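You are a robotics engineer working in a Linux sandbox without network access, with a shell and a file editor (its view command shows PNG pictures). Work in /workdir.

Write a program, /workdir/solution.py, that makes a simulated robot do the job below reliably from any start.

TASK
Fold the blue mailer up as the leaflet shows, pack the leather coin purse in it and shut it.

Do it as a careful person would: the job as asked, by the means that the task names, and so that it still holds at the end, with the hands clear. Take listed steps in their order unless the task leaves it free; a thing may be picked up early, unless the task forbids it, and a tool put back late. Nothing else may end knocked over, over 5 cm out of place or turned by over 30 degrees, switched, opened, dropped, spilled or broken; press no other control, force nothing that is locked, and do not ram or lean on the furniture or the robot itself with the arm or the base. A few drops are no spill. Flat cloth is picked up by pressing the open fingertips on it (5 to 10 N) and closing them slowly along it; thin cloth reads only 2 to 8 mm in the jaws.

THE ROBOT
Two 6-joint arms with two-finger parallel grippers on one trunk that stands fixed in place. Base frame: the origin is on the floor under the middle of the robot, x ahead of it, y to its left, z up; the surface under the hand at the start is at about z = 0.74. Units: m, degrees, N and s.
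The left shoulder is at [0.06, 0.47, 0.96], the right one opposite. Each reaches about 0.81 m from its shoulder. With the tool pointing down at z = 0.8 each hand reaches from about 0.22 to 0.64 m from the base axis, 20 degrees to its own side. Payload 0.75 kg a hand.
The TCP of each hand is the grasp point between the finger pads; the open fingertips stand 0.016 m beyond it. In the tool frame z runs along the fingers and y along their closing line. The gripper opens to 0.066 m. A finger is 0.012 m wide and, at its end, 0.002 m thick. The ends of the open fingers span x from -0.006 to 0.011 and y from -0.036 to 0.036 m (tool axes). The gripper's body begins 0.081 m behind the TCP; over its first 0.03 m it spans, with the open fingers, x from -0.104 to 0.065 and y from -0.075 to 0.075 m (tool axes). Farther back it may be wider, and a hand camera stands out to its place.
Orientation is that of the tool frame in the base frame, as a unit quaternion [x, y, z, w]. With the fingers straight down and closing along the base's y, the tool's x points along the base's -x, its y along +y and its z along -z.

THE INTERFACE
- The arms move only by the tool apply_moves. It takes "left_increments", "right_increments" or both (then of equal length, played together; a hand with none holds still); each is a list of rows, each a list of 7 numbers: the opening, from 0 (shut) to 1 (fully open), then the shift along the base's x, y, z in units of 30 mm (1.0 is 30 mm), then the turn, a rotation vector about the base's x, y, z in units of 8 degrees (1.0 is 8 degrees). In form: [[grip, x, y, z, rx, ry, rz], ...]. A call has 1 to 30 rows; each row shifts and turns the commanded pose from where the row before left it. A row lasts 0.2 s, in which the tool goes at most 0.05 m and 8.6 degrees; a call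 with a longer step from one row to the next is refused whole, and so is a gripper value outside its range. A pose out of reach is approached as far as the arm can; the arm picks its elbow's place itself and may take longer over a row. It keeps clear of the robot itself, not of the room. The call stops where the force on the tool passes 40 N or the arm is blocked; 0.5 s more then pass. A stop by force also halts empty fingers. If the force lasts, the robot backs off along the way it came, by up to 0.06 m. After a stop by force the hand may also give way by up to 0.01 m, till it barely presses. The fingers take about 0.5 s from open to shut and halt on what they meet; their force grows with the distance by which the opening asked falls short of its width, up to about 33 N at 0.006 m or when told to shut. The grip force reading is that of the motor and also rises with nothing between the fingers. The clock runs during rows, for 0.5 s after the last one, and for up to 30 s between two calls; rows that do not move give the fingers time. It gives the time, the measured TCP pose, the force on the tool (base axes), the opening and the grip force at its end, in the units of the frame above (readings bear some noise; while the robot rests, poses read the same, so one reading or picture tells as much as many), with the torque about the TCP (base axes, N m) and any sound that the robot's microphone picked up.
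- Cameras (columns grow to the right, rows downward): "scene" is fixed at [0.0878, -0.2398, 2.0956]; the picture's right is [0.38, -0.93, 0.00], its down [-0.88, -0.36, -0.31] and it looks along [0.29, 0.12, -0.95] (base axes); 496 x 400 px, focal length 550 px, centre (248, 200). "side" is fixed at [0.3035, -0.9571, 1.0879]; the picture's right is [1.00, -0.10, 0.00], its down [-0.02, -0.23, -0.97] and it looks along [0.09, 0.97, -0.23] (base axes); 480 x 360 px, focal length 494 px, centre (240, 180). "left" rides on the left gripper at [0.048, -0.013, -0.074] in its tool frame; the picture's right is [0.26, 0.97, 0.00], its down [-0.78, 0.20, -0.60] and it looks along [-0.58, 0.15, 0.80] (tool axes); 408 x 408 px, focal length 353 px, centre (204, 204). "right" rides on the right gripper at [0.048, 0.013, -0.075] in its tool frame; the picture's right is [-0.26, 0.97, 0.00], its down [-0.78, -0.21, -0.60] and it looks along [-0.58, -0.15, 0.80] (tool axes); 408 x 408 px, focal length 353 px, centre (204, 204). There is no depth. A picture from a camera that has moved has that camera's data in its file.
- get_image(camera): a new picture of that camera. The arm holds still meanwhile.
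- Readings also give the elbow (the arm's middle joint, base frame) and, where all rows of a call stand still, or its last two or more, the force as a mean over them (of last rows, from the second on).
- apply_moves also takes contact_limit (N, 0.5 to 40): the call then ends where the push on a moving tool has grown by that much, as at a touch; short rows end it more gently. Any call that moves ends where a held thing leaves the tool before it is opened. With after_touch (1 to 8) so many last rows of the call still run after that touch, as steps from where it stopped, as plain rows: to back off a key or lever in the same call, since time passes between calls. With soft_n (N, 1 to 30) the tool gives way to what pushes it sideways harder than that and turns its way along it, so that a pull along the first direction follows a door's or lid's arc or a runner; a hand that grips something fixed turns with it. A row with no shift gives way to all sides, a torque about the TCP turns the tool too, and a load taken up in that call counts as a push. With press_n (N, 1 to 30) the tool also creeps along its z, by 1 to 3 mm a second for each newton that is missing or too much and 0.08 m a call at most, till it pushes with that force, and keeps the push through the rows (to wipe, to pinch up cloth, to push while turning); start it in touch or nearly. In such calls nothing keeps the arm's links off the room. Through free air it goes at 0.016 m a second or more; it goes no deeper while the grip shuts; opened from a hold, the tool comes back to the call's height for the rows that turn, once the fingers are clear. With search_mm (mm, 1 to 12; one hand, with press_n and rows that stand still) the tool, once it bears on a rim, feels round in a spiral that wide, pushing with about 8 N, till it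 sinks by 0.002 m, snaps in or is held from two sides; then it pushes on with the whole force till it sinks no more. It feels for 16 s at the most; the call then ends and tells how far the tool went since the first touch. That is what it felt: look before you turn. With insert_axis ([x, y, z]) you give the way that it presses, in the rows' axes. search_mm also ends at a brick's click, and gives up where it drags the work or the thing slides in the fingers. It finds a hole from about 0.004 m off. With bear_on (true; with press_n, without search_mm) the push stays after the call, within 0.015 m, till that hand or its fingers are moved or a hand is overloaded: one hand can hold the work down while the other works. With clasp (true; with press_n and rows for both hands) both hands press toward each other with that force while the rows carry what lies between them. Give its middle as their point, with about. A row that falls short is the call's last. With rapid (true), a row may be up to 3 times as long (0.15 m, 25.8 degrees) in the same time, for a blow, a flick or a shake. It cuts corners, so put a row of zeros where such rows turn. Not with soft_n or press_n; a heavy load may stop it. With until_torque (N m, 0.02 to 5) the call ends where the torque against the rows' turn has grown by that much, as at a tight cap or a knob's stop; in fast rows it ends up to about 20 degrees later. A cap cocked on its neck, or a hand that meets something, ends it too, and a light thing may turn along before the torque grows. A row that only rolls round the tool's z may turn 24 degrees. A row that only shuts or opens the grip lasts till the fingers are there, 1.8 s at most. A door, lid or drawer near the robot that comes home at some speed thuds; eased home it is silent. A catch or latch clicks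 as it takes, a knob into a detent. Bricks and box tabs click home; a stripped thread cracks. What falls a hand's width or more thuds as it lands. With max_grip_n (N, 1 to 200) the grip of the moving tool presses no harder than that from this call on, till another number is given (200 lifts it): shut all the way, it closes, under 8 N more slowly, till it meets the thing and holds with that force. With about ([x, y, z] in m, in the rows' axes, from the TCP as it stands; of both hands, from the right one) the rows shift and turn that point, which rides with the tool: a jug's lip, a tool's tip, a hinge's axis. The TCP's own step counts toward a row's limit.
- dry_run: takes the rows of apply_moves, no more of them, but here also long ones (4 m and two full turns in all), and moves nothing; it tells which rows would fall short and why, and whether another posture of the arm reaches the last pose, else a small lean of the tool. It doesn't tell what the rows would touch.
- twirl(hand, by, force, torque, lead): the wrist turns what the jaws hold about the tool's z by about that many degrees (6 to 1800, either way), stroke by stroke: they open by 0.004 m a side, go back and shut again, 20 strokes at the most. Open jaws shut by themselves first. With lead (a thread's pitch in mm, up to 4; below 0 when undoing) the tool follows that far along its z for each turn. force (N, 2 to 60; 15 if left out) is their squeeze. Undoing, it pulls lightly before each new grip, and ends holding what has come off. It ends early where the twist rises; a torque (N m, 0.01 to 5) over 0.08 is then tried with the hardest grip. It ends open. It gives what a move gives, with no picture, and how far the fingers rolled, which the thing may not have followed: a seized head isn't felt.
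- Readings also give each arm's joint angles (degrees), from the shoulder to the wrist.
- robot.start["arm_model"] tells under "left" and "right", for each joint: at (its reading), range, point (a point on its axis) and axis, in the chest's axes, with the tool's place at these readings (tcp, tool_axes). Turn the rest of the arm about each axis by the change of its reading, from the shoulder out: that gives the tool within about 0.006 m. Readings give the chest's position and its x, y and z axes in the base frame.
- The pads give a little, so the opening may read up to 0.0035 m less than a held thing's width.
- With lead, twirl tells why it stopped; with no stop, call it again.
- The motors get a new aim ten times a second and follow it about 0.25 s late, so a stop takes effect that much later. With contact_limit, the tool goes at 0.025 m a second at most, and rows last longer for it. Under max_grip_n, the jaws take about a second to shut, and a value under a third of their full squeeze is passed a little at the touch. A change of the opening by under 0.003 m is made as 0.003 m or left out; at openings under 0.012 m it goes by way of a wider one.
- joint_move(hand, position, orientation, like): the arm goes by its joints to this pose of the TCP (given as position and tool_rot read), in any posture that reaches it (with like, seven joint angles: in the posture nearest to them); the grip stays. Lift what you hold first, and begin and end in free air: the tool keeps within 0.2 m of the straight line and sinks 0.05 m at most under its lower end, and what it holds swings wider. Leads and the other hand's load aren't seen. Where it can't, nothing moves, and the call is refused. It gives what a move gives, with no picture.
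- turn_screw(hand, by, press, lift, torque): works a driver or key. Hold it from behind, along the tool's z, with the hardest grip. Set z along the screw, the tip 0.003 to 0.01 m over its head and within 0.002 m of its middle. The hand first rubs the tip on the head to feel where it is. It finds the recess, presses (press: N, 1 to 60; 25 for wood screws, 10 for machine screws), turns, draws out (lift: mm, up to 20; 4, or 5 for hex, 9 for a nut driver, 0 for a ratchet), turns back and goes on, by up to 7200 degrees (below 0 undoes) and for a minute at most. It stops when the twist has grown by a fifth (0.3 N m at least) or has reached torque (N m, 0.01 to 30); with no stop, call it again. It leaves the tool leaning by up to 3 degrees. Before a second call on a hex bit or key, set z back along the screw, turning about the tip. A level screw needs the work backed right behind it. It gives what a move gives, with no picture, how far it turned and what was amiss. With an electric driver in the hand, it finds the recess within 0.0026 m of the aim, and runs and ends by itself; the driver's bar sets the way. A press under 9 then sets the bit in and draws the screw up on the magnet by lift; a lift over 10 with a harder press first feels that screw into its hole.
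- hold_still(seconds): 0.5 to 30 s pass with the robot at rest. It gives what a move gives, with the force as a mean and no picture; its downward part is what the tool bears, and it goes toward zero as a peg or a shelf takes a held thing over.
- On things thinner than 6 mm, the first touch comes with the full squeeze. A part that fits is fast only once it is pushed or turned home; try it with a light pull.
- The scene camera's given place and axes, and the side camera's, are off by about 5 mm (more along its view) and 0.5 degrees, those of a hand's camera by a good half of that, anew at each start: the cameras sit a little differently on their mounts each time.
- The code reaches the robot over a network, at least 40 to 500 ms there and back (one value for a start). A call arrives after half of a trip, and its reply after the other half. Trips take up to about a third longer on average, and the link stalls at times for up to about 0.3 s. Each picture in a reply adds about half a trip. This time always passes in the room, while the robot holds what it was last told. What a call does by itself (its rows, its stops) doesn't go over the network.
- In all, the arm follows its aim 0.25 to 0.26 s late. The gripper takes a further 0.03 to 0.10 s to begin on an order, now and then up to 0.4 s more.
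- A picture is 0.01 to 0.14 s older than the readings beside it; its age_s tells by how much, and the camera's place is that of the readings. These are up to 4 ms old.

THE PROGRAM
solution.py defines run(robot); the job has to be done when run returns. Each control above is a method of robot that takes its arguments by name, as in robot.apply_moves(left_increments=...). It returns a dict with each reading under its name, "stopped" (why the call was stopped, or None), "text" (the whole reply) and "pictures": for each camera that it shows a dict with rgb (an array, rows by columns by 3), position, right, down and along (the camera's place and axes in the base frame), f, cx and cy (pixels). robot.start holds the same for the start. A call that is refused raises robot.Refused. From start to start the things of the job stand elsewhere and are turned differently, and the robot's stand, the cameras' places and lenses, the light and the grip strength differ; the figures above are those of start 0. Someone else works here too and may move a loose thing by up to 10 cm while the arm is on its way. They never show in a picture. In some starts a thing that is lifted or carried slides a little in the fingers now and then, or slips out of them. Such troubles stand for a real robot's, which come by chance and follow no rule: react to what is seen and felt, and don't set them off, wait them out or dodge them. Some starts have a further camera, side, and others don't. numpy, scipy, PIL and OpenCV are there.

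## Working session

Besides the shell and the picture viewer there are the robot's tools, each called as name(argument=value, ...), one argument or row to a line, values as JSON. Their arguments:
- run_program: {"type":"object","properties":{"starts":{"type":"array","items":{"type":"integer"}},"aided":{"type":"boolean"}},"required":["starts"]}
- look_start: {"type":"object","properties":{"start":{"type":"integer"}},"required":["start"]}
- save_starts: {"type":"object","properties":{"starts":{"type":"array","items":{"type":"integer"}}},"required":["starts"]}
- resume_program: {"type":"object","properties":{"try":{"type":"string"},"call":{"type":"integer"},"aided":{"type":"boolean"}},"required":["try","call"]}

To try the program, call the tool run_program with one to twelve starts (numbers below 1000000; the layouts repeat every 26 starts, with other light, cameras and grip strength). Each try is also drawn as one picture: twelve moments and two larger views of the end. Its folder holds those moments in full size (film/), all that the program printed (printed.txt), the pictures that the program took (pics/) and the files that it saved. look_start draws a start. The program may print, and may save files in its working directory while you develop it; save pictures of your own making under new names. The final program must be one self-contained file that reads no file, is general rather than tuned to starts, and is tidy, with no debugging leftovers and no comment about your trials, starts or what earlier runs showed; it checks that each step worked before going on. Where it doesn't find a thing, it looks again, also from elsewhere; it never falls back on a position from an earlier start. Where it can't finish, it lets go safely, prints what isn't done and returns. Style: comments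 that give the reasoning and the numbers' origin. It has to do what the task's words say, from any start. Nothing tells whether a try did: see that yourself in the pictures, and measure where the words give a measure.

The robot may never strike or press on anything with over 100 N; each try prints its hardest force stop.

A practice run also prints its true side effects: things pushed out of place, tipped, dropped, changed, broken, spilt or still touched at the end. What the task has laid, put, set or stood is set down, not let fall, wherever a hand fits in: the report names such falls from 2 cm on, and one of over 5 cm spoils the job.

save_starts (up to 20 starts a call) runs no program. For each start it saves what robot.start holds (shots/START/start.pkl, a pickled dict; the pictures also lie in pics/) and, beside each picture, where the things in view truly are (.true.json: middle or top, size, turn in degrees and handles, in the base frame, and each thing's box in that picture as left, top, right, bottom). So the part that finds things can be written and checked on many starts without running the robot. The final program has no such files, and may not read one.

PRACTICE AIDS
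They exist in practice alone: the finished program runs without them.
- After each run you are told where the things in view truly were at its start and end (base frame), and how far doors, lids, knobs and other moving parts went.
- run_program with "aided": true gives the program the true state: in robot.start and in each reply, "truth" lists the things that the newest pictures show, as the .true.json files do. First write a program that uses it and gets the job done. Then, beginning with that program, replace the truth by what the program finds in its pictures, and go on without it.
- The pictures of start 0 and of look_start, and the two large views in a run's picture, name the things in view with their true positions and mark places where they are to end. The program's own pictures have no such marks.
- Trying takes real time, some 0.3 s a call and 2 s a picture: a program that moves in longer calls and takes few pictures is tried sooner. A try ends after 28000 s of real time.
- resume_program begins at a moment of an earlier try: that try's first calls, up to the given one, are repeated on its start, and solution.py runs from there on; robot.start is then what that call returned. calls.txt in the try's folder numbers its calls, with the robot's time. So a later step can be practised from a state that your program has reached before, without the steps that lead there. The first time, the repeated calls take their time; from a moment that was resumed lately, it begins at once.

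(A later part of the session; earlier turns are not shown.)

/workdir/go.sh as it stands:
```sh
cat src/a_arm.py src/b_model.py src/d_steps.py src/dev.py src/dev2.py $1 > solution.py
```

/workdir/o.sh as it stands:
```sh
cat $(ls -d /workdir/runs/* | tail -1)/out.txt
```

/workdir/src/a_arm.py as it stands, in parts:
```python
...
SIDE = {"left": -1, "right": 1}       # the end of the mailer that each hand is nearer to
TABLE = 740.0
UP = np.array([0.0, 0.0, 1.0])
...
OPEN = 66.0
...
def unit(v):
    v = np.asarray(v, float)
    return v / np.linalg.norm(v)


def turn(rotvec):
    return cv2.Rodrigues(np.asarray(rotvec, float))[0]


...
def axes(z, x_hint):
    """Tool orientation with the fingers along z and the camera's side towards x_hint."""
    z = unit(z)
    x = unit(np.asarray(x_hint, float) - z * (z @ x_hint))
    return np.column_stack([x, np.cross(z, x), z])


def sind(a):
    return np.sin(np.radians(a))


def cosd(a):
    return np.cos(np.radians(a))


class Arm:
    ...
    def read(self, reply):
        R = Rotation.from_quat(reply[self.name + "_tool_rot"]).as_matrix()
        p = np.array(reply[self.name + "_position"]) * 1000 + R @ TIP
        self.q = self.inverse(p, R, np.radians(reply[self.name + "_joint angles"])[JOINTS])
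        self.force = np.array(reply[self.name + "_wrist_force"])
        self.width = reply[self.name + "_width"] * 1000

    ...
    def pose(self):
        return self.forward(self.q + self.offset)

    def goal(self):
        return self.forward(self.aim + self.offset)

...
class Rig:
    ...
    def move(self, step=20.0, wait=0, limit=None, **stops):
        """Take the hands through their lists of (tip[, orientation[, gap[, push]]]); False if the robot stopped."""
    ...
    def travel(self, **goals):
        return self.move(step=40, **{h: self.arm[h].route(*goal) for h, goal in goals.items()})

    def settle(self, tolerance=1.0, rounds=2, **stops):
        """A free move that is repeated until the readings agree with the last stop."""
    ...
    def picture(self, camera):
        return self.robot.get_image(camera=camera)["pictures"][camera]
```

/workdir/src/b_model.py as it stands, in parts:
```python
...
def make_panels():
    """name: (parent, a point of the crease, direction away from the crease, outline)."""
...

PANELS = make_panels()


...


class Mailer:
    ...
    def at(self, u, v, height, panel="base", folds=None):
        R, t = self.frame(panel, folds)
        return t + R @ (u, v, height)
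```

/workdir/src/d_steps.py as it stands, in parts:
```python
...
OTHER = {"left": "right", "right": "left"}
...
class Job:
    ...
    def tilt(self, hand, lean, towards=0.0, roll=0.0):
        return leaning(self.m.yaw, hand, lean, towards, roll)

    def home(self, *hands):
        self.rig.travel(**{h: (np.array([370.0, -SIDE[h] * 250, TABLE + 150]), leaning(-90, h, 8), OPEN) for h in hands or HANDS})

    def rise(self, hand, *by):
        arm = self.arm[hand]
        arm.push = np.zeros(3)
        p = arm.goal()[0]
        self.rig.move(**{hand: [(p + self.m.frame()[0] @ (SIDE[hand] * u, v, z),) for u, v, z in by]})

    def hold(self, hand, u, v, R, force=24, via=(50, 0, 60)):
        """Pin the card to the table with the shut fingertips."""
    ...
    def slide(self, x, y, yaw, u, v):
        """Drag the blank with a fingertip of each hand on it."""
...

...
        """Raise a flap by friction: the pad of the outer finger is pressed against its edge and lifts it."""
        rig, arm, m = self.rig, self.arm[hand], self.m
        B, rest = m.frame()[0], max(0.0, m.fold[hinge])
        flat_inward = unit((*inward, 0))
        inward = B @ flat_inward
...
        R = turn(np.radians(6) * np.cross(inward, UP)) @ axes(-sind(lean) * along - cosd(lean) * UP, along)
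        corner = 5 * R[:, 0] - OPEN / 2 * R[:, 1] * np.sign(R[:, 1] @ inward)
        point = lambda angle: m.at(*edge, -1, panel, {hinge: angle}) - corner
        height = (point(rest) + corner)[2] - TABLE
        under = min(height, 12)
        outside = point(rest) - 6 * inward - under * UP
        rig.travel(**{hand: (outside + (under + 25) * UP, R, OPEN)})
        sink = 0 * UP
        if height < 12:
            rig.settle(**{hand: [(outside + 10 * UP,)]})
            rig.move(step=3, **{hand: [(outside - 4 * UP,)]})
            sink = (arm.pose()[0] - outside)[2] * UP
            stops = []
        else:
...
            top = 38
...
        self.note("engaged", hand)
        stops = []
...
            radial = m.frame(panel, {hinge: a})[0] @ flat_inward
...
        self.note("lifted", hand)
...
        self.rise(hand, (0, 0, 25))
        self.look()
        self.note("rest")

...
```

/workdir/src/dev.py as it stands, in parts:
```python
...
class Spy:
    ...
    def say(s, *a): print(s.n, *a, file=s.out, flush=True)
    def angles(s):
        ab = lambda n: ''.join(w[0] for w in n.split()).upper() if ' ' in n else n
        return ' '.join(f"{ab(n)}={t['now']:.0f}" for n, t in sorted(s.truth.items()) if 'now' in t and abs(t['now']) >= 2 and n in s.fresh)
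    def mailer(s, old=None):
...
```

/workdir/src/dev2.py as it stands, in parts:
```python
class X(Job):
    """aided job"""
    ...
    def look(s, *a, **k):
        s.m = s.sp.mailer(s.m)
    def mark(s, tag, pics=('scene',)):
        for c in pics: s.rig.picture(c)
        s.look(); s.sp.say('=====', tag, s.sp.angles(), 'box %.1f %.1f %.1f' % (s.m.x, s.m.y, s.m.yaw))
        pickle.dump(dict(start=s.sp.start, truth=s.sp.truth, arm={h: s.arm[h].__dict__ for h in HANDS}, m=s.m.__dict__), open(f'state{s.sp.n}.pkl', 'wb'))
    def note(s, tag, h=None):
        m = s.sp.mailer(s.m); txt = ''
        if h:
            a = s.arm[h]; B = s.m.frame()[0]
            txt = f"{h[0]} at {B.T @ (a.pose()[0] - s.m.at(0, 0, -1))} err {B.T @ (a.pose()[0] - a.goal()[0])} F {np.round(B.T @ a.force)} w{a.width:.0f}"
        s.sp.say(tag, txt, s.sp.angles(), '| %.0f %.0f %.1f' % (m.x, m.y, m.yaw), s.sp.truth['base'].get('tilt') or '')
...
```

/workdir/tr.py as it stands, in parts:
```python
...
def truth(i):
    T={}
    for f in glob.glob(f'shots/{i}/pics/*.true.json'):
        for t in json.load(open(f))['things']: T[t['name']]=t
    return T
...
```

```bash
cd /workdir && python3 - <<'E'
s=open('src/b_model.py').read()
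s=s.replace('''PANELS = make_panels()
''','''PANELS = make_panels()


def rim(panel, spacing):
    """Points along a panel's outline, in flat coordinates."""
    corners = np.array([(u, v, 0.0) for u, v in PANELS[panel][3]])
    return np.vstack([np.linspace(a, b, int(np.linalg.norm(b - a) / spacing) + 1, endpoint=False)
                      for a, b in zip(corners, np.roll(corners, -1, 0))])
''')
open('src/b_model.py','w').write(s)
s=open('src/d_steps.py').read()
i=s.index("    def peel(")
s=s[:i]+'''    def peel(self, hand, hinge, panel, edge, inward, lean_to, lean, press, top):
        """Raise a flap by friction: the pad of the outer finger is pressed against its edge and lifts it."""
        rig, arm, m = self.rig, self.arm[hand], self.m
        B, rest = m.frame()[0], max(0.0, m.fold[hinge])
        flat_inward = unit((*inward, 0))
        inward = B @ flat_inward
        along = np.cross(inward, UP) * np.sign(np.cross(inward, UP) @ B @ (*lean_to, 0))
        R = turn(np.radians(6) * np.cross(inward, UP)) @ axes(-sind(lean) * along - cosd(lean) * UP, along)
        corner = 5 * R[:, 0] - OPEN / 2 * R[:, 1] * np.sign(R[:, 1] @ inward)
        point = lambda angle: m.at(*edge, -1, panel, {hinge: angle}) - corner
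        height = (point(rest) + corner)[2] - TABLE
        under = min(height, 12)
        outside = point(rest) - 6 * inward - under * UP
        rig.travel(**{hand: (outside + (under + 25) * UP, R, OPEN)})
        sink = 0 * UP
        if height < 12:
            rig.settle(**{hand: [(outside + 10 * UP,)]})
            rig.move(step=3, **{hand: [(outside - 4 * UP,)]})
            sink = (arm.pose()[0] - outside)[2] * UP
            stops = []
        else:
            stops = [(outside,)]
        if height < 3:
            top = 38
        rig.move(step=3, wait=1, **{hand: stops + [(point(rest) + 1.6 * inward + sink - (under + 1) * UP, R, OPEN, press * inward - 2 * UP)]})
        self.note("engaged", hand)
        stops = []
        for a in np.arange(rest + 2, top + 1, 3):
            radial = m.frame(panel, {hinge: a})[0] @ flat_inward
            deep = np.interp(a, (38, 60), (under, 12))
            stops.append((point(a) + 1.6 * inward + sink - deep * UP, R, OPEN, np.interp(a, (38, 60), (press, 1)) * radial))
        rig.move(step=5, **{hand: stops})
        self.note("lifted", hand)
        rig.move(**{hand: [(point(a) - 10 * inward - 6 * UP, R, OPEN, 0 * UP) for a in np.arange(top - 5, 0.4 * top, -10)]})
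        self.rise(hand, (0, 0, 25))
        self.look()
        self.note("rest")

    def touching(self, panel, folds, tip, away, R, gap=0.0):
        """The place nearest to tip, seen from the direction away, at which the fingers touch the panel."""
        # The fingers are a pyramid: 10 by 4 mm at their tips, with these slopes.
        faces = np.array([(0, 0, 1), (0, 0, -1), (1, 0, 0.22), (-1, 0, 0.42), (0, 1, 0.47), (0, -1, 0.47)])
        reach = np.array([0, 66, 5, 5, gap / 2 + 2, gap / 2 + 2])
        frame, origin = self.m.frame(panel, folds)
        card = rim(panel, 1.5) @ frame.T + origin - frame[:, 2]
        rate = faces @ R.T @ away
        rate = np.where(np.abs(rate) < 1e-6, 1e-6, rate)
        cross = ((card - tip) @ R @ faces.T - reach) / rate
        enter, leave = cross[:, rate > 0].max(1), cross[:, rate < 0].min(1)
        shifts = list(leave[enter < leave])
        outline = np.array(PANELS[panel][3], np.float32)
        for x in (-5, 5):
            for y in (-gap / 2 - 2, gap / 2 + 2):
                corner, step = frame.T @ (tip + R @ (x, y, 0) - origin), frame.T @ away
                shift = (-1 - corner[2]) / min(step[2], -1e-6)
                if cv2.pointPolygonTest(outline, tuple(map(float, (corner + shift * step)[:2])), False) >= 0:
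                    shifts.append(shift)
        return tip + max(shifts, default=0.0) * away

    def overfold(self, hand, hinge, panel, edge, R, top):
        """Push a wall well past upright and keep it there, so that it springs back to upright."""
        m = self.m
        away = m.frame()[0] @ (*PANELS[hinge][2], 0)
        def stop(angle, off=0.0):
            folds = {hinge: angle}
            return self.touching(panel, folds, m.at(*edge, -1, panel, folds) - 12 * UP, away, R) + off * away, R, 0
        rest = m.fold[hinge]
        first = stop(rest, 12)[0]
        self.rig.travel(**{hand: (first + 40 * UP, R, 0)})
        self.rig.move(step=8, **{hand: [(first,)] + [stop(a) for a in np.linspace(rest, top, 14)]})
        self.note("over", hand)
        self.rig.robot.hold_still(seconds=15)
        self.note("over", hand)
        self.rig.move(**{hand: [stop(a, 4) for a in np.linspace(top - 10, 65, 5)]})

    def back_wall(self):
        self.hold("right", -50, -20, self.tilt("right", 40, 0, 90))
        for attempt in range(5):
            self.peel("left", "back", "left wing", (-95, 186.6), (0.315, -0.949), (-1, 0), 30, 5, 85)
            if self.m.fold["back"] > 25:
                break
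        self.rise("right", (0, 0, 30))
        self.look()
        self.hold("right", 120, -8, self.tilt("right", 40, -15, 90), via=(0, 0, 30))
        self.overfold("left", "back", "left wing", (-86, 189.5), self.tilt("left", 25, -15), 141)
        self.rise("left", (50, 0, 20))
        self.rise("right", (0, 0, 15), (60, 0, 50))
        self.home()

    def front_wall(self):
        self.hold("right", 0, -10, self.tilt("right", 42, 0, -90), via=(20, 0, 60))
        for attempt in range(6):
            self.peel("left", "front", "front", (-55, -98.6), (0, 1), (-1, 0), 15, 7, 90)
            if self.m.fold["front"] > 25:
                break
        self.rise("right", (0, 0, 30), (120, 0, 30))
        self.look()
        self.hold("right", 120, 8, self.tilt("right", 40, -15, 90), via=(0, 0, 30))
        self.overfold("left", "front", "front", (-30, -98.6), self.tilt("left", 12, 0), 136)
        self.rise("left", (0, 0, 40))
        self.rise("right", (0, 0, 15), (60, 0, 50))
        self.home()

    def ear(self, hand, wall, R, top=155):
        m, s, panel = self.m, SIDE[hand], f"{hand} {wall} ear"
        v = 77 if wall == "back" else -77
        def stop(angle, off=0.0):
            folds = {panel: angle}
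            away = unit(-m.frame(panel, folds)[0][:, 2] * (1, 1, 0))
            return self.touching(panel, folds, m.at(s * 118, v, -1, panel, folds), away, R) + off * away, R, 0
        rest = m.fold[panel]
        first = stop(rest, 7)[0]
        self.rig.travel(**{hand: (first - 35 * R[:, 2] + 10 * UP, R, 0)})
        self.rig.move(step=8, **{hand: [(first,)] + [stop(a) for a in np.linspace(rest, top, 16)]})
        self.note("ear", hand)
        self.rig.robot.hold_still(seconds=10)
        self.note("ear", hand)
        self.rig.move(**{hand: [stop(a, 3) for a in np.linspace(top - 15, 80, 5)]})
        self.rig.move(**{hand: [(self.arm[hand].goal()[0] - 35 * R[:, 2] + 10 * UP,)]})
        self.note("rest")

    def ears(self, hand):
        other = OTHER[hand]
        self.hold(other, 115, 0, self.tilt(other, 40, -15, 90))
        self.ear(hand, "front", self.tilt(hand, 8, 60))
        self.look()
        self.ear(hand, "back", self.tilt(hand, 32, 95, 180))
        self.rise(other, (0, 0, 15), (60, 0, 50))
        self.home()
'''
open('src/d_steps.py','w').write(s)
E
cat > e15.py <<'E'
RESUME=('028_start20',17)
def run(robot):
    j=X(robot)
    j.back_wall();j.mark('back')
    j.slide(385,0,-90,155,-15);j.home();j.mark('slid')
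    j.front_wall();j.mark('front')
    j.ears('left');j.mark('ears left')
    j.ears('right');j.mark('ears right',('scene','side','left','right'))
E
sh go.sh e15.py
```

```text
(no output)
```

resume_program(
  try="028_start20",
  call=17,
  aided=true,
)

```text
start 20: the program crashed; ended at 339 s after 138 calls; force stops 1, the hardest at 40 N; side effects: none; picture: runs/030_start20/film.png
truly, at the start (base frame, m): blue mailer middle [0.383, 0.064, 0.741], turned -94.0 degrees; leather coin purse middle [0.456, -0.198, 0.752], turned 50.0 degrees; blue mailer inside top [0.387, 0.063, 0.742], turned -94.0 degrees; blue mailer left outer wall middle [0.391, 0.174, 0.741], turned to -0.0 degrees (shut 90.0, open 0.0); blue mailer left wall top middle [0.393, 0.201, 0.741], turned to -0.0 degrees (shut 90.0, open 0.0); blue mailer left inner wall middle [0.395, 0.226, 0.741], turned to 0.0 degrees (shut 90.0, open 0.0); blue mailer left front ear middle [0.318, 0.175, 0.741], turned to -0.0 degrees (shut 90.0, open 0.0); blue mailer left back ear middle [0.464, 0.164, 0.741], turned to 0.0 degrees (shut 90.0, open 0.0); blue mailer front wall middle [0.309, 0.069, 0.741], turned to 0.0 degrees (shut 90.0, open 0.0); blue mailer back wall middle [0.458, 0.058, 0.741], turned to -0.0 degrees (shut 90.0, open 0.0); blue mailer left lid wing middle [0.54, 0.146, 0.741], turned to 0.0 degrees (shut 90.0, open 0.0); blue mailer lid middle [0.531, 0.052, 0.741], turned to -0.0 degrees (shut 90.0, open 0.0); blue mailer right outer wall middle [0.375, -0.047, 0.741], turned to -0.0 degrees (shut 90.0, open 0.0); blue mailer right front ear middle [0.302, -0.037, 0.741], turned to -0.0 degrees (shut 90.0, open 0.0); blue mailer right back ear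 middle [0.448, -0.048, 0.741], turned to 0.0 degrees (shut 90.0, open 0.0); blue mailer right inner wall middle [0.371, -0.099, 0.741], turned to 0.0 degrees (shut 90.0, open 0.0)
truly, at the end (base frame, m): blue mailer middle [0.385, -0.001, 0.741], turned -92.0 degrees; leather coin purse middle [0.499, -0.337, 0.752], turned 91.0 degrees; blue mailer inside top [0.389, -0.002, 0.743], turned -92.0 degrees; blue mailer right outer wall middle [0.382, -0.112, 0.741], turned to -0.0 degrees (shut 90.0, open 0.0); blue mailer right wall top middle [0.381, -0.139, 0.741], turned to 0.6 degrees (shut 90.0, open 0.0); blue mailer right inner wall middle [0.38, -0.165, 0.742], turned to 0.1 degrees (shut 90.0, open 0.0); blue mailer right back ear middle [0.45, -0.109, 0.756], turned to -1.1 degrees (shut 90.0, open 0.0); blue mailer right front ear middle [0.308, -0.105, 0.742], turned to 1.1 degrees (shut 90.0, open 0.0); blue mailer right lid wing middle [0.508, -0.099, 0.806], turned to -1.3 degrees (shut 90.0, open 0.0); blue mailer back wall middle [0.454, -0.003, 0.757], turned to 41.3 degrees (shut 90.0, open 0.0); blue mailer front wall middle [0.31, 0.001, 0.741], turned to 0.0 degrees (shut 90.0, open 0.0); blue mailer lid middle [0.509, -0.005, 0.806], turned to 0.1 degrees (shut 90.0, open 0.0); blue mailer left inner wall middle [0.39, 0.162, 0.741], turned to 0.1 degrees (shut 90.0, open 0.0); blue mailer left wall top middle [0.389, 0.136, 0.741], turned to -0.1 degrees (shut 90.0, open 0.0); blue mailer left outer wall middle [0.388, 0.11, 0.741], turned to 0.0 degrees (shut 90.0, open 0.0); blue mailer left front ear middle [0.314, 0.107, 0.741], turned to 0.0 degrees (shut 90.0, open 0.0)
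truly, parts that move: blue mailer left outer wall turns from 90 (shut) to 0 (open) degrees: -0 at the start, -0 to -0 on the way, 0 at the end; blue mailer left wall top turns from 90 (shut) to 0 (open) degrees: -0 at the start, -0.1 to -0 on the way, -0.1 at the end; blue mailer left inner wall turns from 90 (shut) to 0 (open) degrees: 0 at the start, 0 to 0.1 on the way, 0.1 at the end; blue mailer left front ear turns from 90 (shut) to 0 (open) degrees: -0 at the start, -0 to -0 on the way, 0 at the end; blue mailer left back ear turns from 90 (shut) to 0 (open) degrees: 0 at the start, 0 to 0 on the way, -0 at the end; blue mailer front wall turns from 90 (shut) to 0 (open) degrees: 0 at the start, 0 to 1 on the way, 0 at the end; blue mailer back wall turns from 90 (shut) to 0 (open) degrees: -0 at the start, -0 to 83.4 on the way, 41.3 at the end; blue mailer left lid wing turns from 90 (shut) to 0 (open) degrees: 0 at the start, 0 to 61.1 on the way, 39.7 at the end
solution.py:22: RuntimeWarning: invalid value encountered in divide
  return v / np.linalg.norm(v)
Traceback (most recent call last):
  File "solution.py", line 602, in run
    j.ears('left');j.mark('ears left')
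    ~~~~~~^^^^^^^^
  File "solution.py", line 504, in ears
    self.ear(hand, "front", self.tilt(hand, 8, 60))
    ~~~~~~~~^^^^^^^^^^^^^^^^^^^^^^^^^^^^^^^^^^^^^^^
  File "solution.py", line 491, in ear
    first = stop(rest, 7)[0]
            ~~~~^^^^^^^^^
  File "solution.py", line 489, in stop
    return self.touching(panel, folds, m.at(s * 118, v, -1, panel, folds), away, R) + off * away, R, 0
           ~~~~~~~~~~~~~^^^^^^^^^^^^^^^^^^^^^^^^^^^^^^^^^^^^^^^^^^^^^^^^^^^^^^^^^^^
  File "solution.py", line 428, in touching
    enter, leave = cross[:, rate > 0].max(1), cross[:, rate < 0].min(1)
                   ~~~~~~~~~~~~~~~~~~~~~~^^^
ValueError: zero-size array to reduction operation maximum which has no identity
```

```bash
cd /workdir && sh o.sh
```

```text
21 hold r at [-51.4 -19.5   1.3] err [-1.4  0.5  0.3] F [-15.   9.  18.] w0  | 351 10 -92.3 
27 engaged l at [-79.5 156.1   6.9] err [0.6 0.6 1.2] F [ 6. 19. -5.] w66  | 350 9 -92.3 
28 lifted l at [-74.9 117.   85.3] err [  5.2 -10.5  -5. ] F [ 9. 15. -4.] w66 back=2 | 350 9 -92.3 
30 rest  back=2 | 350 9 -92.3 
36 engaged l at [-79.7 156.4   8.5] err [0.5 0.9 2.6] F [ 4. 16. -5.] w66 back=3 | 350 8 -92.1 
38 lifted l at [-79.5  33.  132.4] err [0.7 0.6 1.7] F [ 9. 12. -2.] w66 back=20 LW=35 | 349 8 -91.8 
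40 rest  back=20 LW=35 | 349 8 -91.8 
42 engaged l at [-75.3 148.8  53.3] err [2.2 3.7 6.2] F [ 5. 18. -2.] w66 back=20 LW=33 | 349 8 -91.8 
44 lifted l at [-76.5  26.2 130.4] err [ 1.1  1.5 -0.2] F [ 9. 12. -4.] w66 back=23 LW=38 | 349 8 -91.8 
46 rest  back=23 LW=38 | 349 8 -91.8 
48 engaged l at [-75.3 144.1  65.2] err [1.6 3.2 9.1] F [ 8. 21. -0.] w66 back=24 LW=36 | 349 8 -91.7 
50 lifted l at [-76.7  23.5 129.6] err [ 0.3  1.5 -1.1] F [ 9. 11. -2.] w66 back=25 LW=39 | 349 8 -91.6 
52 rest  back=25 LW=39 | 349 8 -91.6 
54 engaged l at [-77.2 141.5  66.5] err [-0.4  2.5  6.8] F [ 6. 20. -1.] w66 back=26 LW=39 | 349 8 -91.6 
56 lifted l at [-77.5  25.4 131.2] err [-0.7  0.4  0.6] F [ 8. 12. -3.] w66 back=26 LW=40 | 349 8 -91.7 
58 rest  back=26 LW=40 | 349 8 -91.7 
63 hold r at [119.3  -6.    2.1] err [-0.7  2.   1.1] F [-2. -0. 26.] w0 back=26 LW=40 | 348 6 -91.5 
66 over l at [-83.  -37.5  75.9] err [1.6 1.4 3.3] F [2. 3. 6.] w0 back=44 | 348 6 -91.4 
67 over l at [-83.  -37.5  75.9] err [1.6 1.4 3.3] F [2. 3. 6.] w0 back=44 | 348 6 -91.4 
72 ===== back LW=40 box 346.6 3.8 -91.8
76 slid l at [-153.9   16.8    3.1] err [-2.1 -1.9  2.1] F [ -6. -10.   9.] w0 LW=40 | 382 2 -89.2 
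76 slid r at [157.1  29.2   2. ] err [-0.9  0.7  1. ] F [ 3. -7. 13.] w0 LW=40 | 382 2 -89.2 
79 ===== slid LW=40 box 382.9 1.9 -89.2
84 hold r at [-0.5 -9.1  1.8] err [-0.5  0.9  0.8] F [-6.  1. 20.] w0 back=42 | 383 2 -89.2 
90 engaged l at [-51.4 -67.4   4.8] err [-1.2 -3.   1.3] F [-12. -16.  14.] w66 back=42 | 383 2 -89.2 
91 lifted l at [-57.2 -50.   29.2] err [-7.1  4.9 -4.6] F [-2. -2. -8.] w66 back=42 | 384 1 -90.1 
93 rest  back=42 | 384 1 -90.1 
99 engaged l at [-51.6 -64.9   5.1] err [-1.4 -0.6  1.2] F [ -8. -13.   8.] w66 back=42 | 384 1 -90.1 
100 lifted l at [-59.1 -49.8  28.3] err [-9.   6.  -3.8] F [-3. -3. -7.] w66 back=42 | 385 1 -90.8 
102 rest  back=42 | 385 1 -90.8 
108 engaged l at [-52.6 -65.3   4.9] err [-2.4 -1.   1. ] F [-10. -18.  11.] w66 back=42 | 385 1 -90.8 
109 lifted l at [-59.2 -47.4  28.1] err [-9.1  7.2 -5.7] F [-2. -3. -7.] w66 back=41 | 386 0 -91.6 
111 rest  back=41 | 386 0 -91.6 
117 engaged l at [-49.9 -66.9   5.1] err [ 0.3 -2.5  1.2] F [-11. -16.  13.] w66 back=41 | 386 0 -91.6 
118 lifted l at [-57.6 -51.4  29.2] err [-7.4  3.4 -5. ] F [-3. -2. -7.] w66 back=41 | 386 0 -91.6 
120 rest  back=41 | 386 0 -91.6 
126 engaged l at [-50.5 -67.    5.1] err [-0.3 -2.7  1.1] F [ -8. -14.  11.] w66 back=41 | 386 -0 -91.7 
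127 lifted l at [-57.4 -51.3  29.3] err [-7.2  3.6 -5.1] F [-1. -2. -9.] w66 back=41 | 386 -0 -91.7 
129 rest  back=41 | 386 -0 -91.7 
135 engaged l at [-51.9 -65.1   5.2] err [-1.7 -0.8  1.2] F [ -9. -13.   4.] w66 back=41 | 386 -0 -91.7 
136 lifted l at [-57.  -51.4  30.2] err [-6.8  3.5 -4.2] F [-2. -3. -7.] w66 back=41 | 386 -0 -91.7 
138 rest  back=41 | 386 -0 -91.7 
143 hold r at [119.8  11.1   2.1] err [-0.2  3.1  1.1] F [-4. -1. 28.] w0 back=41 | 385 -2 -91.8 
145 TEXT ['stopped in row 9 (left hand): the force on the tool passed its limit at 40 N (the readings are from after the stop); the commanded pose is now the measured one']
145 over l at [ -28.5 -119.1    0.8] err [0. 0. 0.] F [ 9.  4. -0.] w0 back=41 | 385 -2 -91.8 
146 over l at [ -28.5 -119.1    0.8] err [0. 0. 0.] F [ 9.  4. -0.] w0 back=41 | 385 -1 -91.7 
151 ===== front LW=40 box 384.7 -1.3 -91.7
155 hold r at [109.6   6.7  11.2] err [-5.4  6.7 10.2] F [-1.  1.  4.] w0 back=41 | 385 -1 -91.7 
```

```bash
cd /workdir && head -24 runs/024_start20/out.txt; head -20 runs/023_start20/out.txt
```

```text
7  r [34.5  6.4  1.4] goal [35.  5. -1.] F [-7.9  5.5 25.1]  [384.  64. 741.] -94.0 0
12  l [-30.6 -96.9   0.5] goal [-30.  -97.   -0.6] F [-11.5 -20.    4.5]  [384.  64. 741.] -95.0 0
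13  l [-32.  -80.7  25.3] goal [-30.  -92.6  20.2] F [-2.3 -3.3 -8.3] FW=1 [386.  63. 741.] -96.0 0
14 rest 1.3
19  l [-29.7 -97.8   0.4] goal [-30.  -97.   -1.2] F [-12.5 -21.4  11.8] FW=1 [386.  63. 741.] -96.0 0
20  l [-30.2 -94.4  15.8] goal [-30.  -92.6  19.7] F [ -2.5 -11.6 -10.5] FW=20 [387.  62. 741.] -97.0 0
21 rest 4.2
26  l [-28.9 -98.2   0.7] goal [-30.  -97.   -0.7] F [-10.3 -14.    4.7] FW=4 [387.  62. 741.] -97.0 0
27  l [-29.2 -74.2  39.1] goal [-30.  -80.2  36.3] F [-2.1 -3.2 -6.8] FW=6 [387.  62. 741.] -97.0 0
28 rest 5.5
33  l [-28.6 -97.6   0.3] goal [-30.  -97.   -0.8] F [ -6.7 -13.7   7.7] FW=6 [387.  62. 741.] -97.0 0
34  l [-29.  -77.4  37.1] goal [-30.  -80.2  36.2] F [ 0.4 -7.7 -7.7] FW=57 [387.  62. 741.] -97.0 0
35 rest 25.5
37  l [-29.4 -74.8  29.1] goal [-30.  -71.3  28.9] F [-3.  -8.6 -5.5] FW=59 [387.  62. 741.] -97.0 0
38 rest 27.9
40  l [-29.4 -66.9  30.6] goal [-30.  -63.4  33.9] F [ -9.  -13.3   0.3] FW=69 [387.  62. 741.] -97.0 0
41 rest 32.6
43  l [-29.4 -58.9  34.5] goal [-30.  -54.7  35.9] F [ -8.6 -14.3   1.7] FW=80 [387.  62. 741.] -97.0 0
44 rest 38.9
46  l [-29.9 -47.6  34.2] goal [-30.  -44.7  35.5] F [ -9.1 -15.1   4.3] FW=97 [387.  62. 741.] -97.0 0
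47 rest 48.1
49  l [-29.3 -39.   32.1] goal [-30.  -36.5  32.8] F [-10.2 -14.9   3.9] FW=113 [387.  62. 741.] -97.0 0
50 rest 55.8
52  l [-29.3 -29.1  27.2] goal [-30.  -27.5  26.8] F [-10.  -14.3   4.3] FW=132 [387.  62. 741.] -97.0 0
2 ['kin0.py', 'src', 'NOTES.md']
7  r [29.  44.2  1.5] goal [30. 42. -1.] F [-11.2   9.8  19.6]  [383.  63. 741.] -94.0 0
12  l [-29.7 -98.1   0.5] goal [-30.  -97.   -1.5] F [ -9.9 -16.3   7.6]  [383.  63. 741.] -94.0 0
13  l [-31.3 -94.6  16.1] goal [-30.  -92.6  20.3] F [ -2.9 -11.5 -10.9] BW=2 FW=14 [384.  63. 743.] -95.0 2
14 rest 0.2
19  l [ -30.9 -100.7    0. ] goal [-30. -97.  -2.] F [-14.2 -18.9  17.4]  [384.  63. 741.] -95.0 0
21  l [-30.6 -74.1  38.2] goal [-30.  -80.2  36. ] F [-0.7 -3.6 -6.3]  [384.  62. 741.] -96.0 0
22 rest -0.0
24 TEXT ['stopped in row 6 (left hand): the force on the tool passed its limit at 40 N (the readings are from after the stop); the commanded pose is now the measured one']
24  l [ -27.8 -103.6   -0.2] goal [ -27.8 -103.6   -0.2] F [-0.8 -1.3  0.8]  [384.  62. 741.] -96.0 0
25 rest -0.0
27  l [-25.1 -61.   42.6] goal [-30.  -62.2  34.3] F [ -8.7 -10.    1.2]  [386.  62. 741.] -96.0 0
28 rest 0.6
30  l [-25.4 -49.4  44.5] goal [-30.  -52.8  36. ] F [ -9.7 -11.4   2. ] FW=1 [389.  61. 741.] -96.0 0
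31 rest 1.4
33  l [-25.1 -43.8  43.7] goal [-30.  -46.2  35.7] F [ -9.  -10.5   0.8]  [390.  61. 741.] -96.0 0
34 rest -0.0
36  l [-24.9 -31.9  40.5] goal [-30.  -35.4  32.3] F [ -8.6 -11.1   2. ]  [391.  60. 741.] -96.0 0
37 rest -0.0
40  l [-25.2 -24.7  35.5] goal [-30.  -27.9  27.2] F [ -9.1 -13.1   1.9]  [394.  59. 741.] -96.0 0
```

View /workdir/runs/030_start20/film.png

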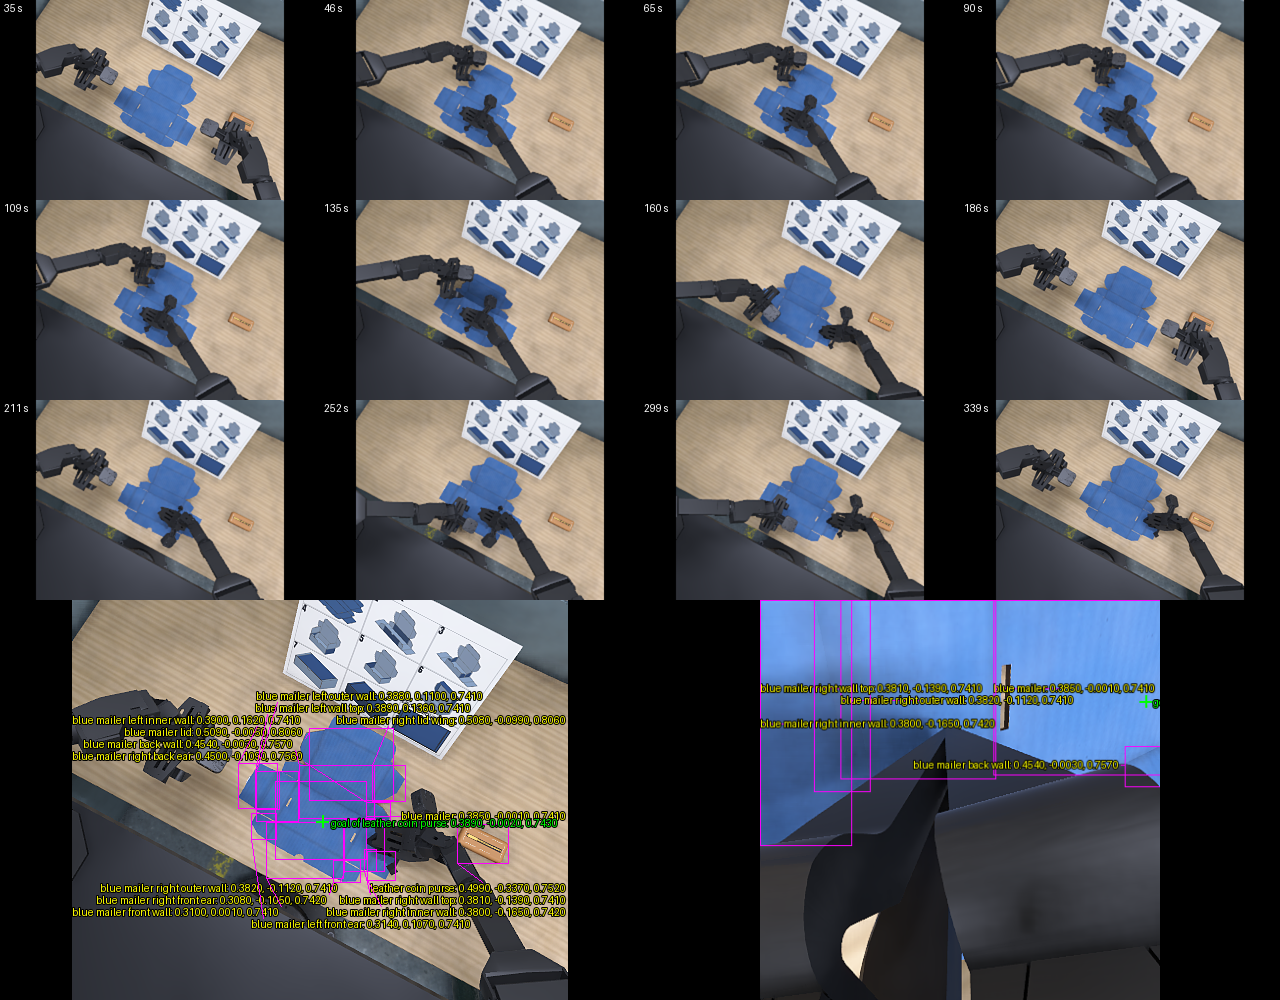

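```bash
cd /workdir && cat > e16.py <<'E'
RESUME=('028_start20',17)
def trial(j,hand,hinge,panel,edge,inward,lean_to,lean,press,tops,yaw=15,roll=5,follow=0,step=1.5):
    rig,arm,m=j.rig,j.arm[hand],j.m
    B=m.frame()[0];fi=unit((*inward,0));inward=B@fi
    along=np.cross(inward,UP)*np.sign(np.cross(inward,UP)@B@(*lean_to,0))
    R=turn(np.radians(yaw)*np.cross(along,inward))@turn(np.radians(roll)*np.cross(inward,UP))@axes(-sind(lean)*along-cosd(lean)*UP,along)
    c=np.array([5,-33*np.sign(R[:,1]@inward),0])
    pt=lambda a:m.at(*edge,-1,panel,{hinge:a})
    out=pt(0)-4*inward-R@c
    rig.travel(**{hand:(out+12*UP,R,OPEN)})
    rig.move(step=3,**{hand:[(out+4*UP,),(out-3*UP,)]})
    sink=(arm.pose()[0]-out)[2]*UP
    rig.move(step=2,wait=2,**{hand:[(pt(0)+1.6*inward+sink-UP-R@c,R,OPEN,press*inward-UP)]})
    def rel():
        mm=j.sp.mailer(m);p,Q=arm.pose();F,t=mm.frame(panel);d=F.T@(p+Q@c-mm.at(*edge,-1,panel))
        return f"[{d@fi:.1f} {d[2]:.1f}]"
    s=f"{hinge} lean{lean} N{press} yaw{yaw} roll{roll} f{follow}: {rel()}";a0=0
    for top in tops:
        stops=[]
        for a in np.linspace(a0,top,max(2,int((top-a0)/step)+1))[1:]:
            Q=turn(-np.radians(follow*a)*np.cross(inward,UP))@R
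            radial=m.frame(panel,{hinge:a})[0]@fi
            stops.append((pt(a)+1.6*radial+sink-Q@c,Q,OPEN,press*radial))
        rig.move(step=8,**{hand:stops});a0=top
        s+=f" | {top}:{j.sp.truth[hinge]['now']:.0f} {rel()}"
    p=arm.goal()[0]
    rig.move(**{hand:[(out-3*inward+UP*max(14,(p-out)[2]),R,OPEN,0*UP)]});j.look()
    j.sp.say(s,'rest',j.sp.angles(),'%.0f %.0f %.1f'%(j.m.x,j.m.y,j.m.yaw))
def run(robot):
    j=X(robot);j.rig.picture('scene')
    j.hold('right',0,0,j.tilt('right',40,0,90))
    for lean,yaw,N in((15,15,7),(15,0,7),(30,15,7),(30,0,7),(15,15,7),(30,15,10),(15,15,10),(30,30,7)):
        trial(j,'left','front','front',(-35,-98.6),(0,1),(-1,0),lean,N,[4,11],yaw)
    trial(j,'left','front','front',(-35,-98.6),(0,1),(-1,0),25,8,[8,14,20,26,32,40])
    j.rise('left',(0,0,50))
    for lean,yaw,N in((15,15,4),(15,15,6)):
        trial(j,'left','left outer','left inner',(-185.5,-20),(1,0),(0,-1),lean,N,[3,8],yaw)
    trial(j,'left','left outer','left inner',(-185.5,-20),(1,0),(0,-1),15,5,[8,14,20,26,32,40])
    j.rise('left',(0,0,50));j.rise('right',(0,0,40));j.look()
    j.hold('right',-50,-5,j.tilt('right',40,0,90))
    trial(j,'left','back','left wing',(-88,188.9),(0.315,-0.949),(-1,0),30,6,[8,14,20,26,32,40])
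E
sh go.sh e16.py
```

```text
(no output)
```

resume_program(
  try="028_start20",
  call=17,
  aided=true,
)

```text
start 20: the program ran to its end; ended at 191 s after 102 calls; force stops 0; side effects: pk mailer is still touched; picture: runs/031_start20/film.png
truly, at the start (base frame, m): blue mailer middle [0.383, 0.064, 0.741], turned -94.0 degrees; leather coin purse middle [0.456, -0.198, 0.752], turned 50.0 degrees; blue mailer inside top [0.387, 0.063, 0.742], turned -94.0 degrees; blue mailer left outer wall middle [0.391, 0.174, 0.741], turned to -0.0 degrees (shut 90.0, open 0.0); blue mailer left wall top middle [0.393, 0.201, 0.741], turned to -0.0 degrees (shut 90.0, open 0.0); blue mailer left inner wall middle [0.395, 0.226, 0.741], turned to 0.0 degrees (shut 90.0, open 0.0); blue mailer left front ear middle [0.318, 0.175, 0.741], turned to -0.0 degrees (shut 90.0, open 0.0); blue mailer left back ear middle [0.464, 0.164, 0.741], turned to 0.0 degrees (shut 90.0, open 0.0); blue mailer front wall middle [0.309, 0.069, 0.741], turned to 0.0 degrees (shut 90.0, open 0.0); blue mailer back wall middle [0.458, 0.058, 0.741], turned to -0.0 degrees (shut 90.0, open 0.0); blue mailer left lid wing middle [0.54, 0.146, 0.741], turned to 0.0 degrees (shut 90.0, open 0.0); blue mailer lid middle [0.531, 0.052, 0.741], turned to -0.0 degrees (shut 90.0, open 0.0); blue mailer right outer wall middle [0.375, -0.047, 0.741], turned to -0.0 degrees (shut 90.0, open 0.0); blue mailer right front ear middle [0.302, -0.037, 0.741], turned to -0.0 degrees (shut 90.0, open 0.0); blue mailer right back ear middle [0.448, -0.048, 0.741], turned to 0.0 degrees (shut 90.0, open 0.0); blue mailer right inner wall middle [0.371, -0.099, 0.741], turned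 to 0.0 degrees (shut 90.0, open 0.0)
truly, at the end (base frame, m): blue mailer middle [0.36, 0.002, 0.741], turned -99.0 degrees; leather coin purse middle [0.499, -0.337, 0.752], turned 91.0 degrees; blue mailer inside top [0.364, 0.001, 0.742], turned -99.0 degrees; blue mailer left outer wall middle [0.377, 0.112, 0.743], turned to 5.3 degrees (shut 90.0, open 0.0); blue mailer front wall middle [0.286, 0.014, 0.741], turned to 0.0 degrees (shut 90.0, open 0.0); blue mailer back wall middle [0.434, -0.01, 0.741], turned to 0.0 degrees (shut 90.0, open 0.0); blue mailer left wall top middle [0.381, 0.138, 0.746], turned to 7.8 degrees (shut 90.0, open 0.0); blue mailer left front ear middle [0.304, 0.119, 0.741], turned to 0.0 degrees (shut 90.0, open 0.0); blue mailer left back ear middle [0.449, 0.095, 0.741], turned to 0.1 degrees (shut 90.0, open 0.0); blue mailer left lid wing middle [0.523, 0.071, 0.744], turned to 1.0 degrees (shut 90.0, open 0.0); blue mailer left inner wall middle [0.385, 0.163, 0.752], turned to -0.1 degrees (shut 90.0, open 0.0); blue mailer lid middle [0.506, -0.021, 0.744], turned to 2.9 degrees (shut 90.0, open 0.0); blue mailer tuck flap middle [0.576, -0.033, 0.747], turned to -0.0 degrees (shut 90.0, open 0.0); blue mailer right outer wall middle [0.342, -0.108, 0.741], turned to 0.4 degrees (shut 90.0, open 0.0); blue mailer right front ear middle [0.27, -0.091, 0.741], turned to 0.0 degrees (shut 90.0, open 0.0); blue mailer right back ear middle [0.415, -0.114, 0.741], turned to 0.1 degrees (shut 90.0, open 0.0)
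truly, parts that move: blue mailer left outer wall turns from 90 (shut) to 0 (open) degrees: -0 at the start, -0 to 23.5 on the way, 5.3 at the end; blue mailer left wall top turns from 90 (shut) to 0 (open) degrees: -0 at the start, -0 to 24.5 on the way, 7.8 at the end; blue mailer left inner wall turns from 90 (shut) to 0 (open) degrees: 0 at the start, -0.1 to 14.4 on the way, -0.1 at the end; blue mailer left front ear turns from 90 (shut) to 0 (open) degrees: -0 at the start, -0 to -0 on the way, 0 at the end; blue mailer left back ear turns from 90 (shut) to 0 (open) degrees: 0 at the start, 0 to 0.1 on the way, 0.1 at the end; blue mailer front wall turns from 90 (shut) to 0 (open) degrees: 0 at the start, 0 to 7.4 on the way, 0 at the end; blue mailer back wall turns from 90 (shut) to 0 (open) degrees: -0 at the start, -0 to 15.8 on the way, 0 at the end; blue mailer left lid wing turns from 90 (shut) to 0 (open) degrees: 0 at the start, 0 to 3.1 on the way, 1 at the end
```

```bash
cd /workdir && sh o.sh
```

```text
22 hold r at [-2.5  0.8  1.7] err [-2.5  0.8  0.7] F [-13.   8.  19.] w0  | 351 10 -92.4 
28 front lean15 N7 yaw15 roll5 f0: [1.0 -0.1] | 4:2 [0.4 0.3] | 11:6 [0.6 0.2] rest  352 9 -93.0
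34 front lean15 N7 yaw0 roll5 f0: [0.9 -0.3] | 4:3 [0.5 0.1] | 11:6 [0.7 -0.2] rest  352 8 -93.1
40 front lean30 N7 yaw15 roll5 f0: [0.4 -0.0] | 4:1 [0.8 -0.1] | 11:6 [0.4 0.7] rest  354 7 -93.9
46 front lean30 N7 yaw0 roll5 f0: [0.6 -0.3] | 4:3 [0.5 0.5] | 11:6 [0.6 0.2] rest  355 7 -94.5
52 front lean15 N7 yaw15 roll5 f0: [0.7 -0.1] | 4:4 [0.6 0.2] | 11:7 [0.7 0.3] rest  356 6 -95.1
58 front lean30 N10 yaw15 roll5 f0: [0.7 -0.1] | 4:1 [0.6 0.5] | 11:5 [0.8 1.2] rest  361 5 -96.9
64 front lean15 N10 yaw15 roll5 f0: [1.0 -0.5] | 4:0 [0.7 0.0] | 11:6 [0.8 -0.1] rest  363 4 -98.4
70 front lean30 N7 yaw30 roll5 f0: [0.6 -0.2] | 4:0 [0.6 -0.3] | 11:5 [0.6 0.1] rest  364 4 -98.4
80 front lean25 N8 yaw15 roll5 f0: [1.0 0.2] | 8:3 [0.7 0.5] | 14:7 [0.7 0.7] | 20:0 [13.9 16.6] | 26:0 [17.6 19.6] | 32:0 [18.2 22.9] | 40:0 [20.4 27.3] rest  365 4 -99.1
87 left outer lean15 N4 yaw15 roll5 f0: [-0.3 0.5] | 3:1 [0.1 0.8] | 8:2 [-0.0 0.5] rest  365 4 -99.2
93 left outer lean15 N6 yaw15 roll5 f0: [0.1 -1.5] | 3:1 [0.3 -1.6] | 8:-0 [0.7 -1.1] rest  365 4 -99.2
103 left outer lean15 N5 yaw15 roll5 f0: [-0.1 -1.0] | 8:-0 [0.4 -0.7] | 14:2 [0.4 -0.4] | 20:7 [0.3 -0.5] | 26:10 [1.1 -0.9] | 32:16 [1.8 -1.2] | 40:24 [2.0 -0.9] rest LO=5 LT=8 365 4 -99.2
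109 hold r at [-51.4  -5.4   1.6] err [-1.4 -0.4  0.6] F [-8.  6. 19.] w0 LO=5 LT=8 | 361 3 -99.3 
119 back lean30 N6 yaw15 roll5 f0: [0.5 1.1] | 8:6 [0.2 0.9] | 14:9 [0.4 0.8] | 20:12 [0.2 0.9] | 26:16 [0.2 1.1] | 32:0 [28.9 65.4] | 40:0 [39.9 78.8] rest LO=5 LT=8 lid=3 360 2 -99.1
```

```bash
cd /workdir && python3 - <<'E'
s=open('e16.py').read()
i=s.index('def run(')
s=s[:i]+'''def run(robot):
    j=X(robot);j.rig.picture('scene')
    j.hold('right',-25,0,j.tilt('right',42,0,90),27)
    a=j.arm['right'];j.rig.move(right=[(*a.goal(),0,a.push+np.array([-4.,0,0]))])
    for lean,yaw,N,roll,f in((2,0,7,3,0),(2,0,7,3,1),(15,0,7,3,1),(15,10,7,3,1),(2,0,5,3,1),(15,0,5,3,0),(15,10,5,3,1),(2,0,9,3,1),(15,0,9,3,1),(6,5,7,3,1),(6,5,7,3,2),(-8,0,7,3,1),(15,0,7,3,0),(2,0,7,3,1),(15,0,7,3,1),(35,0,7,3,1)):
        trial(j,'left','front','front',(-45,-98.6),(0,1),(-1,0),lean,N,[9,14,18],yaw,roll,f)
'''
s=s.replace("c=np.array([5,-33","c=np.array([5*np.sign(lean),-33")
open('e16.py','w').write(s)
E
sh go.sh e16.py
```

```text
(no output)
```

resume_program(
  try="028_start20",
  call=17,
  aided=true,
)

```text
start 20: the program ran to its end; ended at 217 s after 118 calls; force stops 3, the hardest at 45 N; side effects: none; picture: runs/032_start20/film.png
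truly, at the start (base frame, m): blue mailer middle [0.383, 0.064, 0.741], turned -94.0 degrees; leather coin purse middle [0.456, -0.198, 0.752], turned 50.0 degrees; blue mailer inside top [0.387, 0.063, 0.742], turned -94.0 degrees; blue mailer left outer wall middle [0.391, 0.174, 0.741], turned to -0.0 degrees (shut 90.0, open 0.0); blue mailer left wall top middle [0.393, 0.201, 0.741], turned to -0.0 degrees (shut 90.0, open 0.0); blue mailer left inner wall middle [0.395, 0.226, 0.741], turned to 0.0 degrees (shut 90.0, open 0.0); blue mailer left front ear middle [0.318, 0.175, 0.741], turned to -0.0 degrees (shut 90.0, open 0.0); blue mailer left back ear middle [0.464, 0.164, 0.741], turned to 0.0 degrees (shut 90.0, open 0.0); blue mailer front wall middle [0.309, 0.069, 0.741], turned to 0.0 degrees (shut 90.0, open 0.0); blue mailer back wall middle [0.458, 0.058, 0.741], turned to -0.0 degrees (shut 90.0, open 0.0); blue mailer left lid wing middle [0.54, 0.146, 0.741], turned to 0.0 degrees (shut 90.0, open 0.0); blue mailer lid middle [0.531, 0.052, 0.741], turned to -0.0 degrees (shut 90.0, open 0.0); blue mailer right outer wall middle [0.375, -0.047, 0.741], turned to -0.0 degrees (shut 90.0, open 0.0); blue mailer right front ear middle [0.302, -0.037, 0.741], turned to -0.0 degrees (shut 90.0, open 0.0); blue mailer right back ear middle [0.448, -0.048, 0.741], turned to 0.0 degrees (shut 90.0, open 0.0); blue mailer right inner wall middle [0.371, -0.099, 0.741], turned to 0.0 degrees (shut 90.0, open 0.0)
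truly, at the end (base frame, m): blue mailer middle [0.392, 0.007, 0.741], turned -100.0 degrees; leather coin purse middle [0.499, -0.337, 0.752], turned 91.0 degrees; blue mailer inside top [0.396, 0.007, 0.743], turned -100.0 degrees; blue mailer front wall middle [0.319, 0.021, 0.741], turned to 0.0 degrees (shut 90.0, open 0.0); blue mailer left front ear middle [0.339, 0.125, 0.741], turned to 0.0 degrees (shut 90.0, open 0.0); blue mailer back wall middle [0.466, -0.006, 0.741], turned to -0.0 degrees (shut 90.0, open 0.0); blue mailer left outer wall middle [0.412, 0.117, 0.741], turned to 0.0 degrees (shut 90.0, open 0.0); blue mailer right front ear middle [0.301, -0.084, 0.741], turned to 0.0 degrees (shut 90.0, open 0.0); blue mailer right outer wall middle [0.373, -0.102, 0.741], turned to 0.0 degrees (shut 90.0, open 0.0); blue mailer left wall top middle [0.416, 0.143, 0.741], turned to 0.0 degrees (shut 90.0, open 0.0); blue mailer right wall top middle [0.368, -0.128, 0.741], turned to -0.0 degrees (shut 90.0, open 0.0); blue mailer left inner wall middle [0.421, 0.168, 0.741], turned to 0.0 degrees (shut 90.0, open 0.0); blue mailer left back ear middle [0.483, 0.099, 0.741], turned to 0.0 degrees (shut 90.0, open 0.0); blue mailer right back ear middle [0.446, -0.11, 0.741], turned to 0.0 degrees (shut 90.0, open 0.0); blue mailer right inner wall middle [0.364, -0.153, 0.741], turned to -0.0 degrees (shut 90.0, open 0.0); blue mailer lid middle [0.539, -0.019, 0.741], turned to 0.0 degrees (shut 90.0, open 0.0)
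truly, parts that move: blue mailer left outer wall turns from 90 (shut) to 0 (open) degrees: -0 at the start, -0 to -0 on the way, 0 at the end; blue mailer left wall top turns from 90 (shut) to 0 (open) degrees: -0 at the start, -0 to -0 on the way, 0 at the end; blue mailer left inner wall turns from 90 (shut) to 0 (open) degrees: 0 at the start, 0 to 0 on the way, 0 at the end; blue mailer left front ear turns from 90 (shut) to 0 (open) degrees: -0 at the start, -0 to -0 on the way, 0 at the end; blue mailer left back ear turns from 90 (shut) to 0 (open) degrees: 0 at the start, 0 to 0 on the way, 0 at the end; blue mailer front wall turns from 90 (shut) to 0 (open) degrees: 0 at the start, 0 to 0.1 on the way, 0 at the end; blue mailer back wall turns from 90 (shut) to 0 (open) degrees: -0 at the start, -0 to -0 on the way, -0 at the end; blue mailer left lid wing turns from 90 (shut) to 0 (open) degrees: 0 at the start, 0 to 0 on the way, 0 at the end
```

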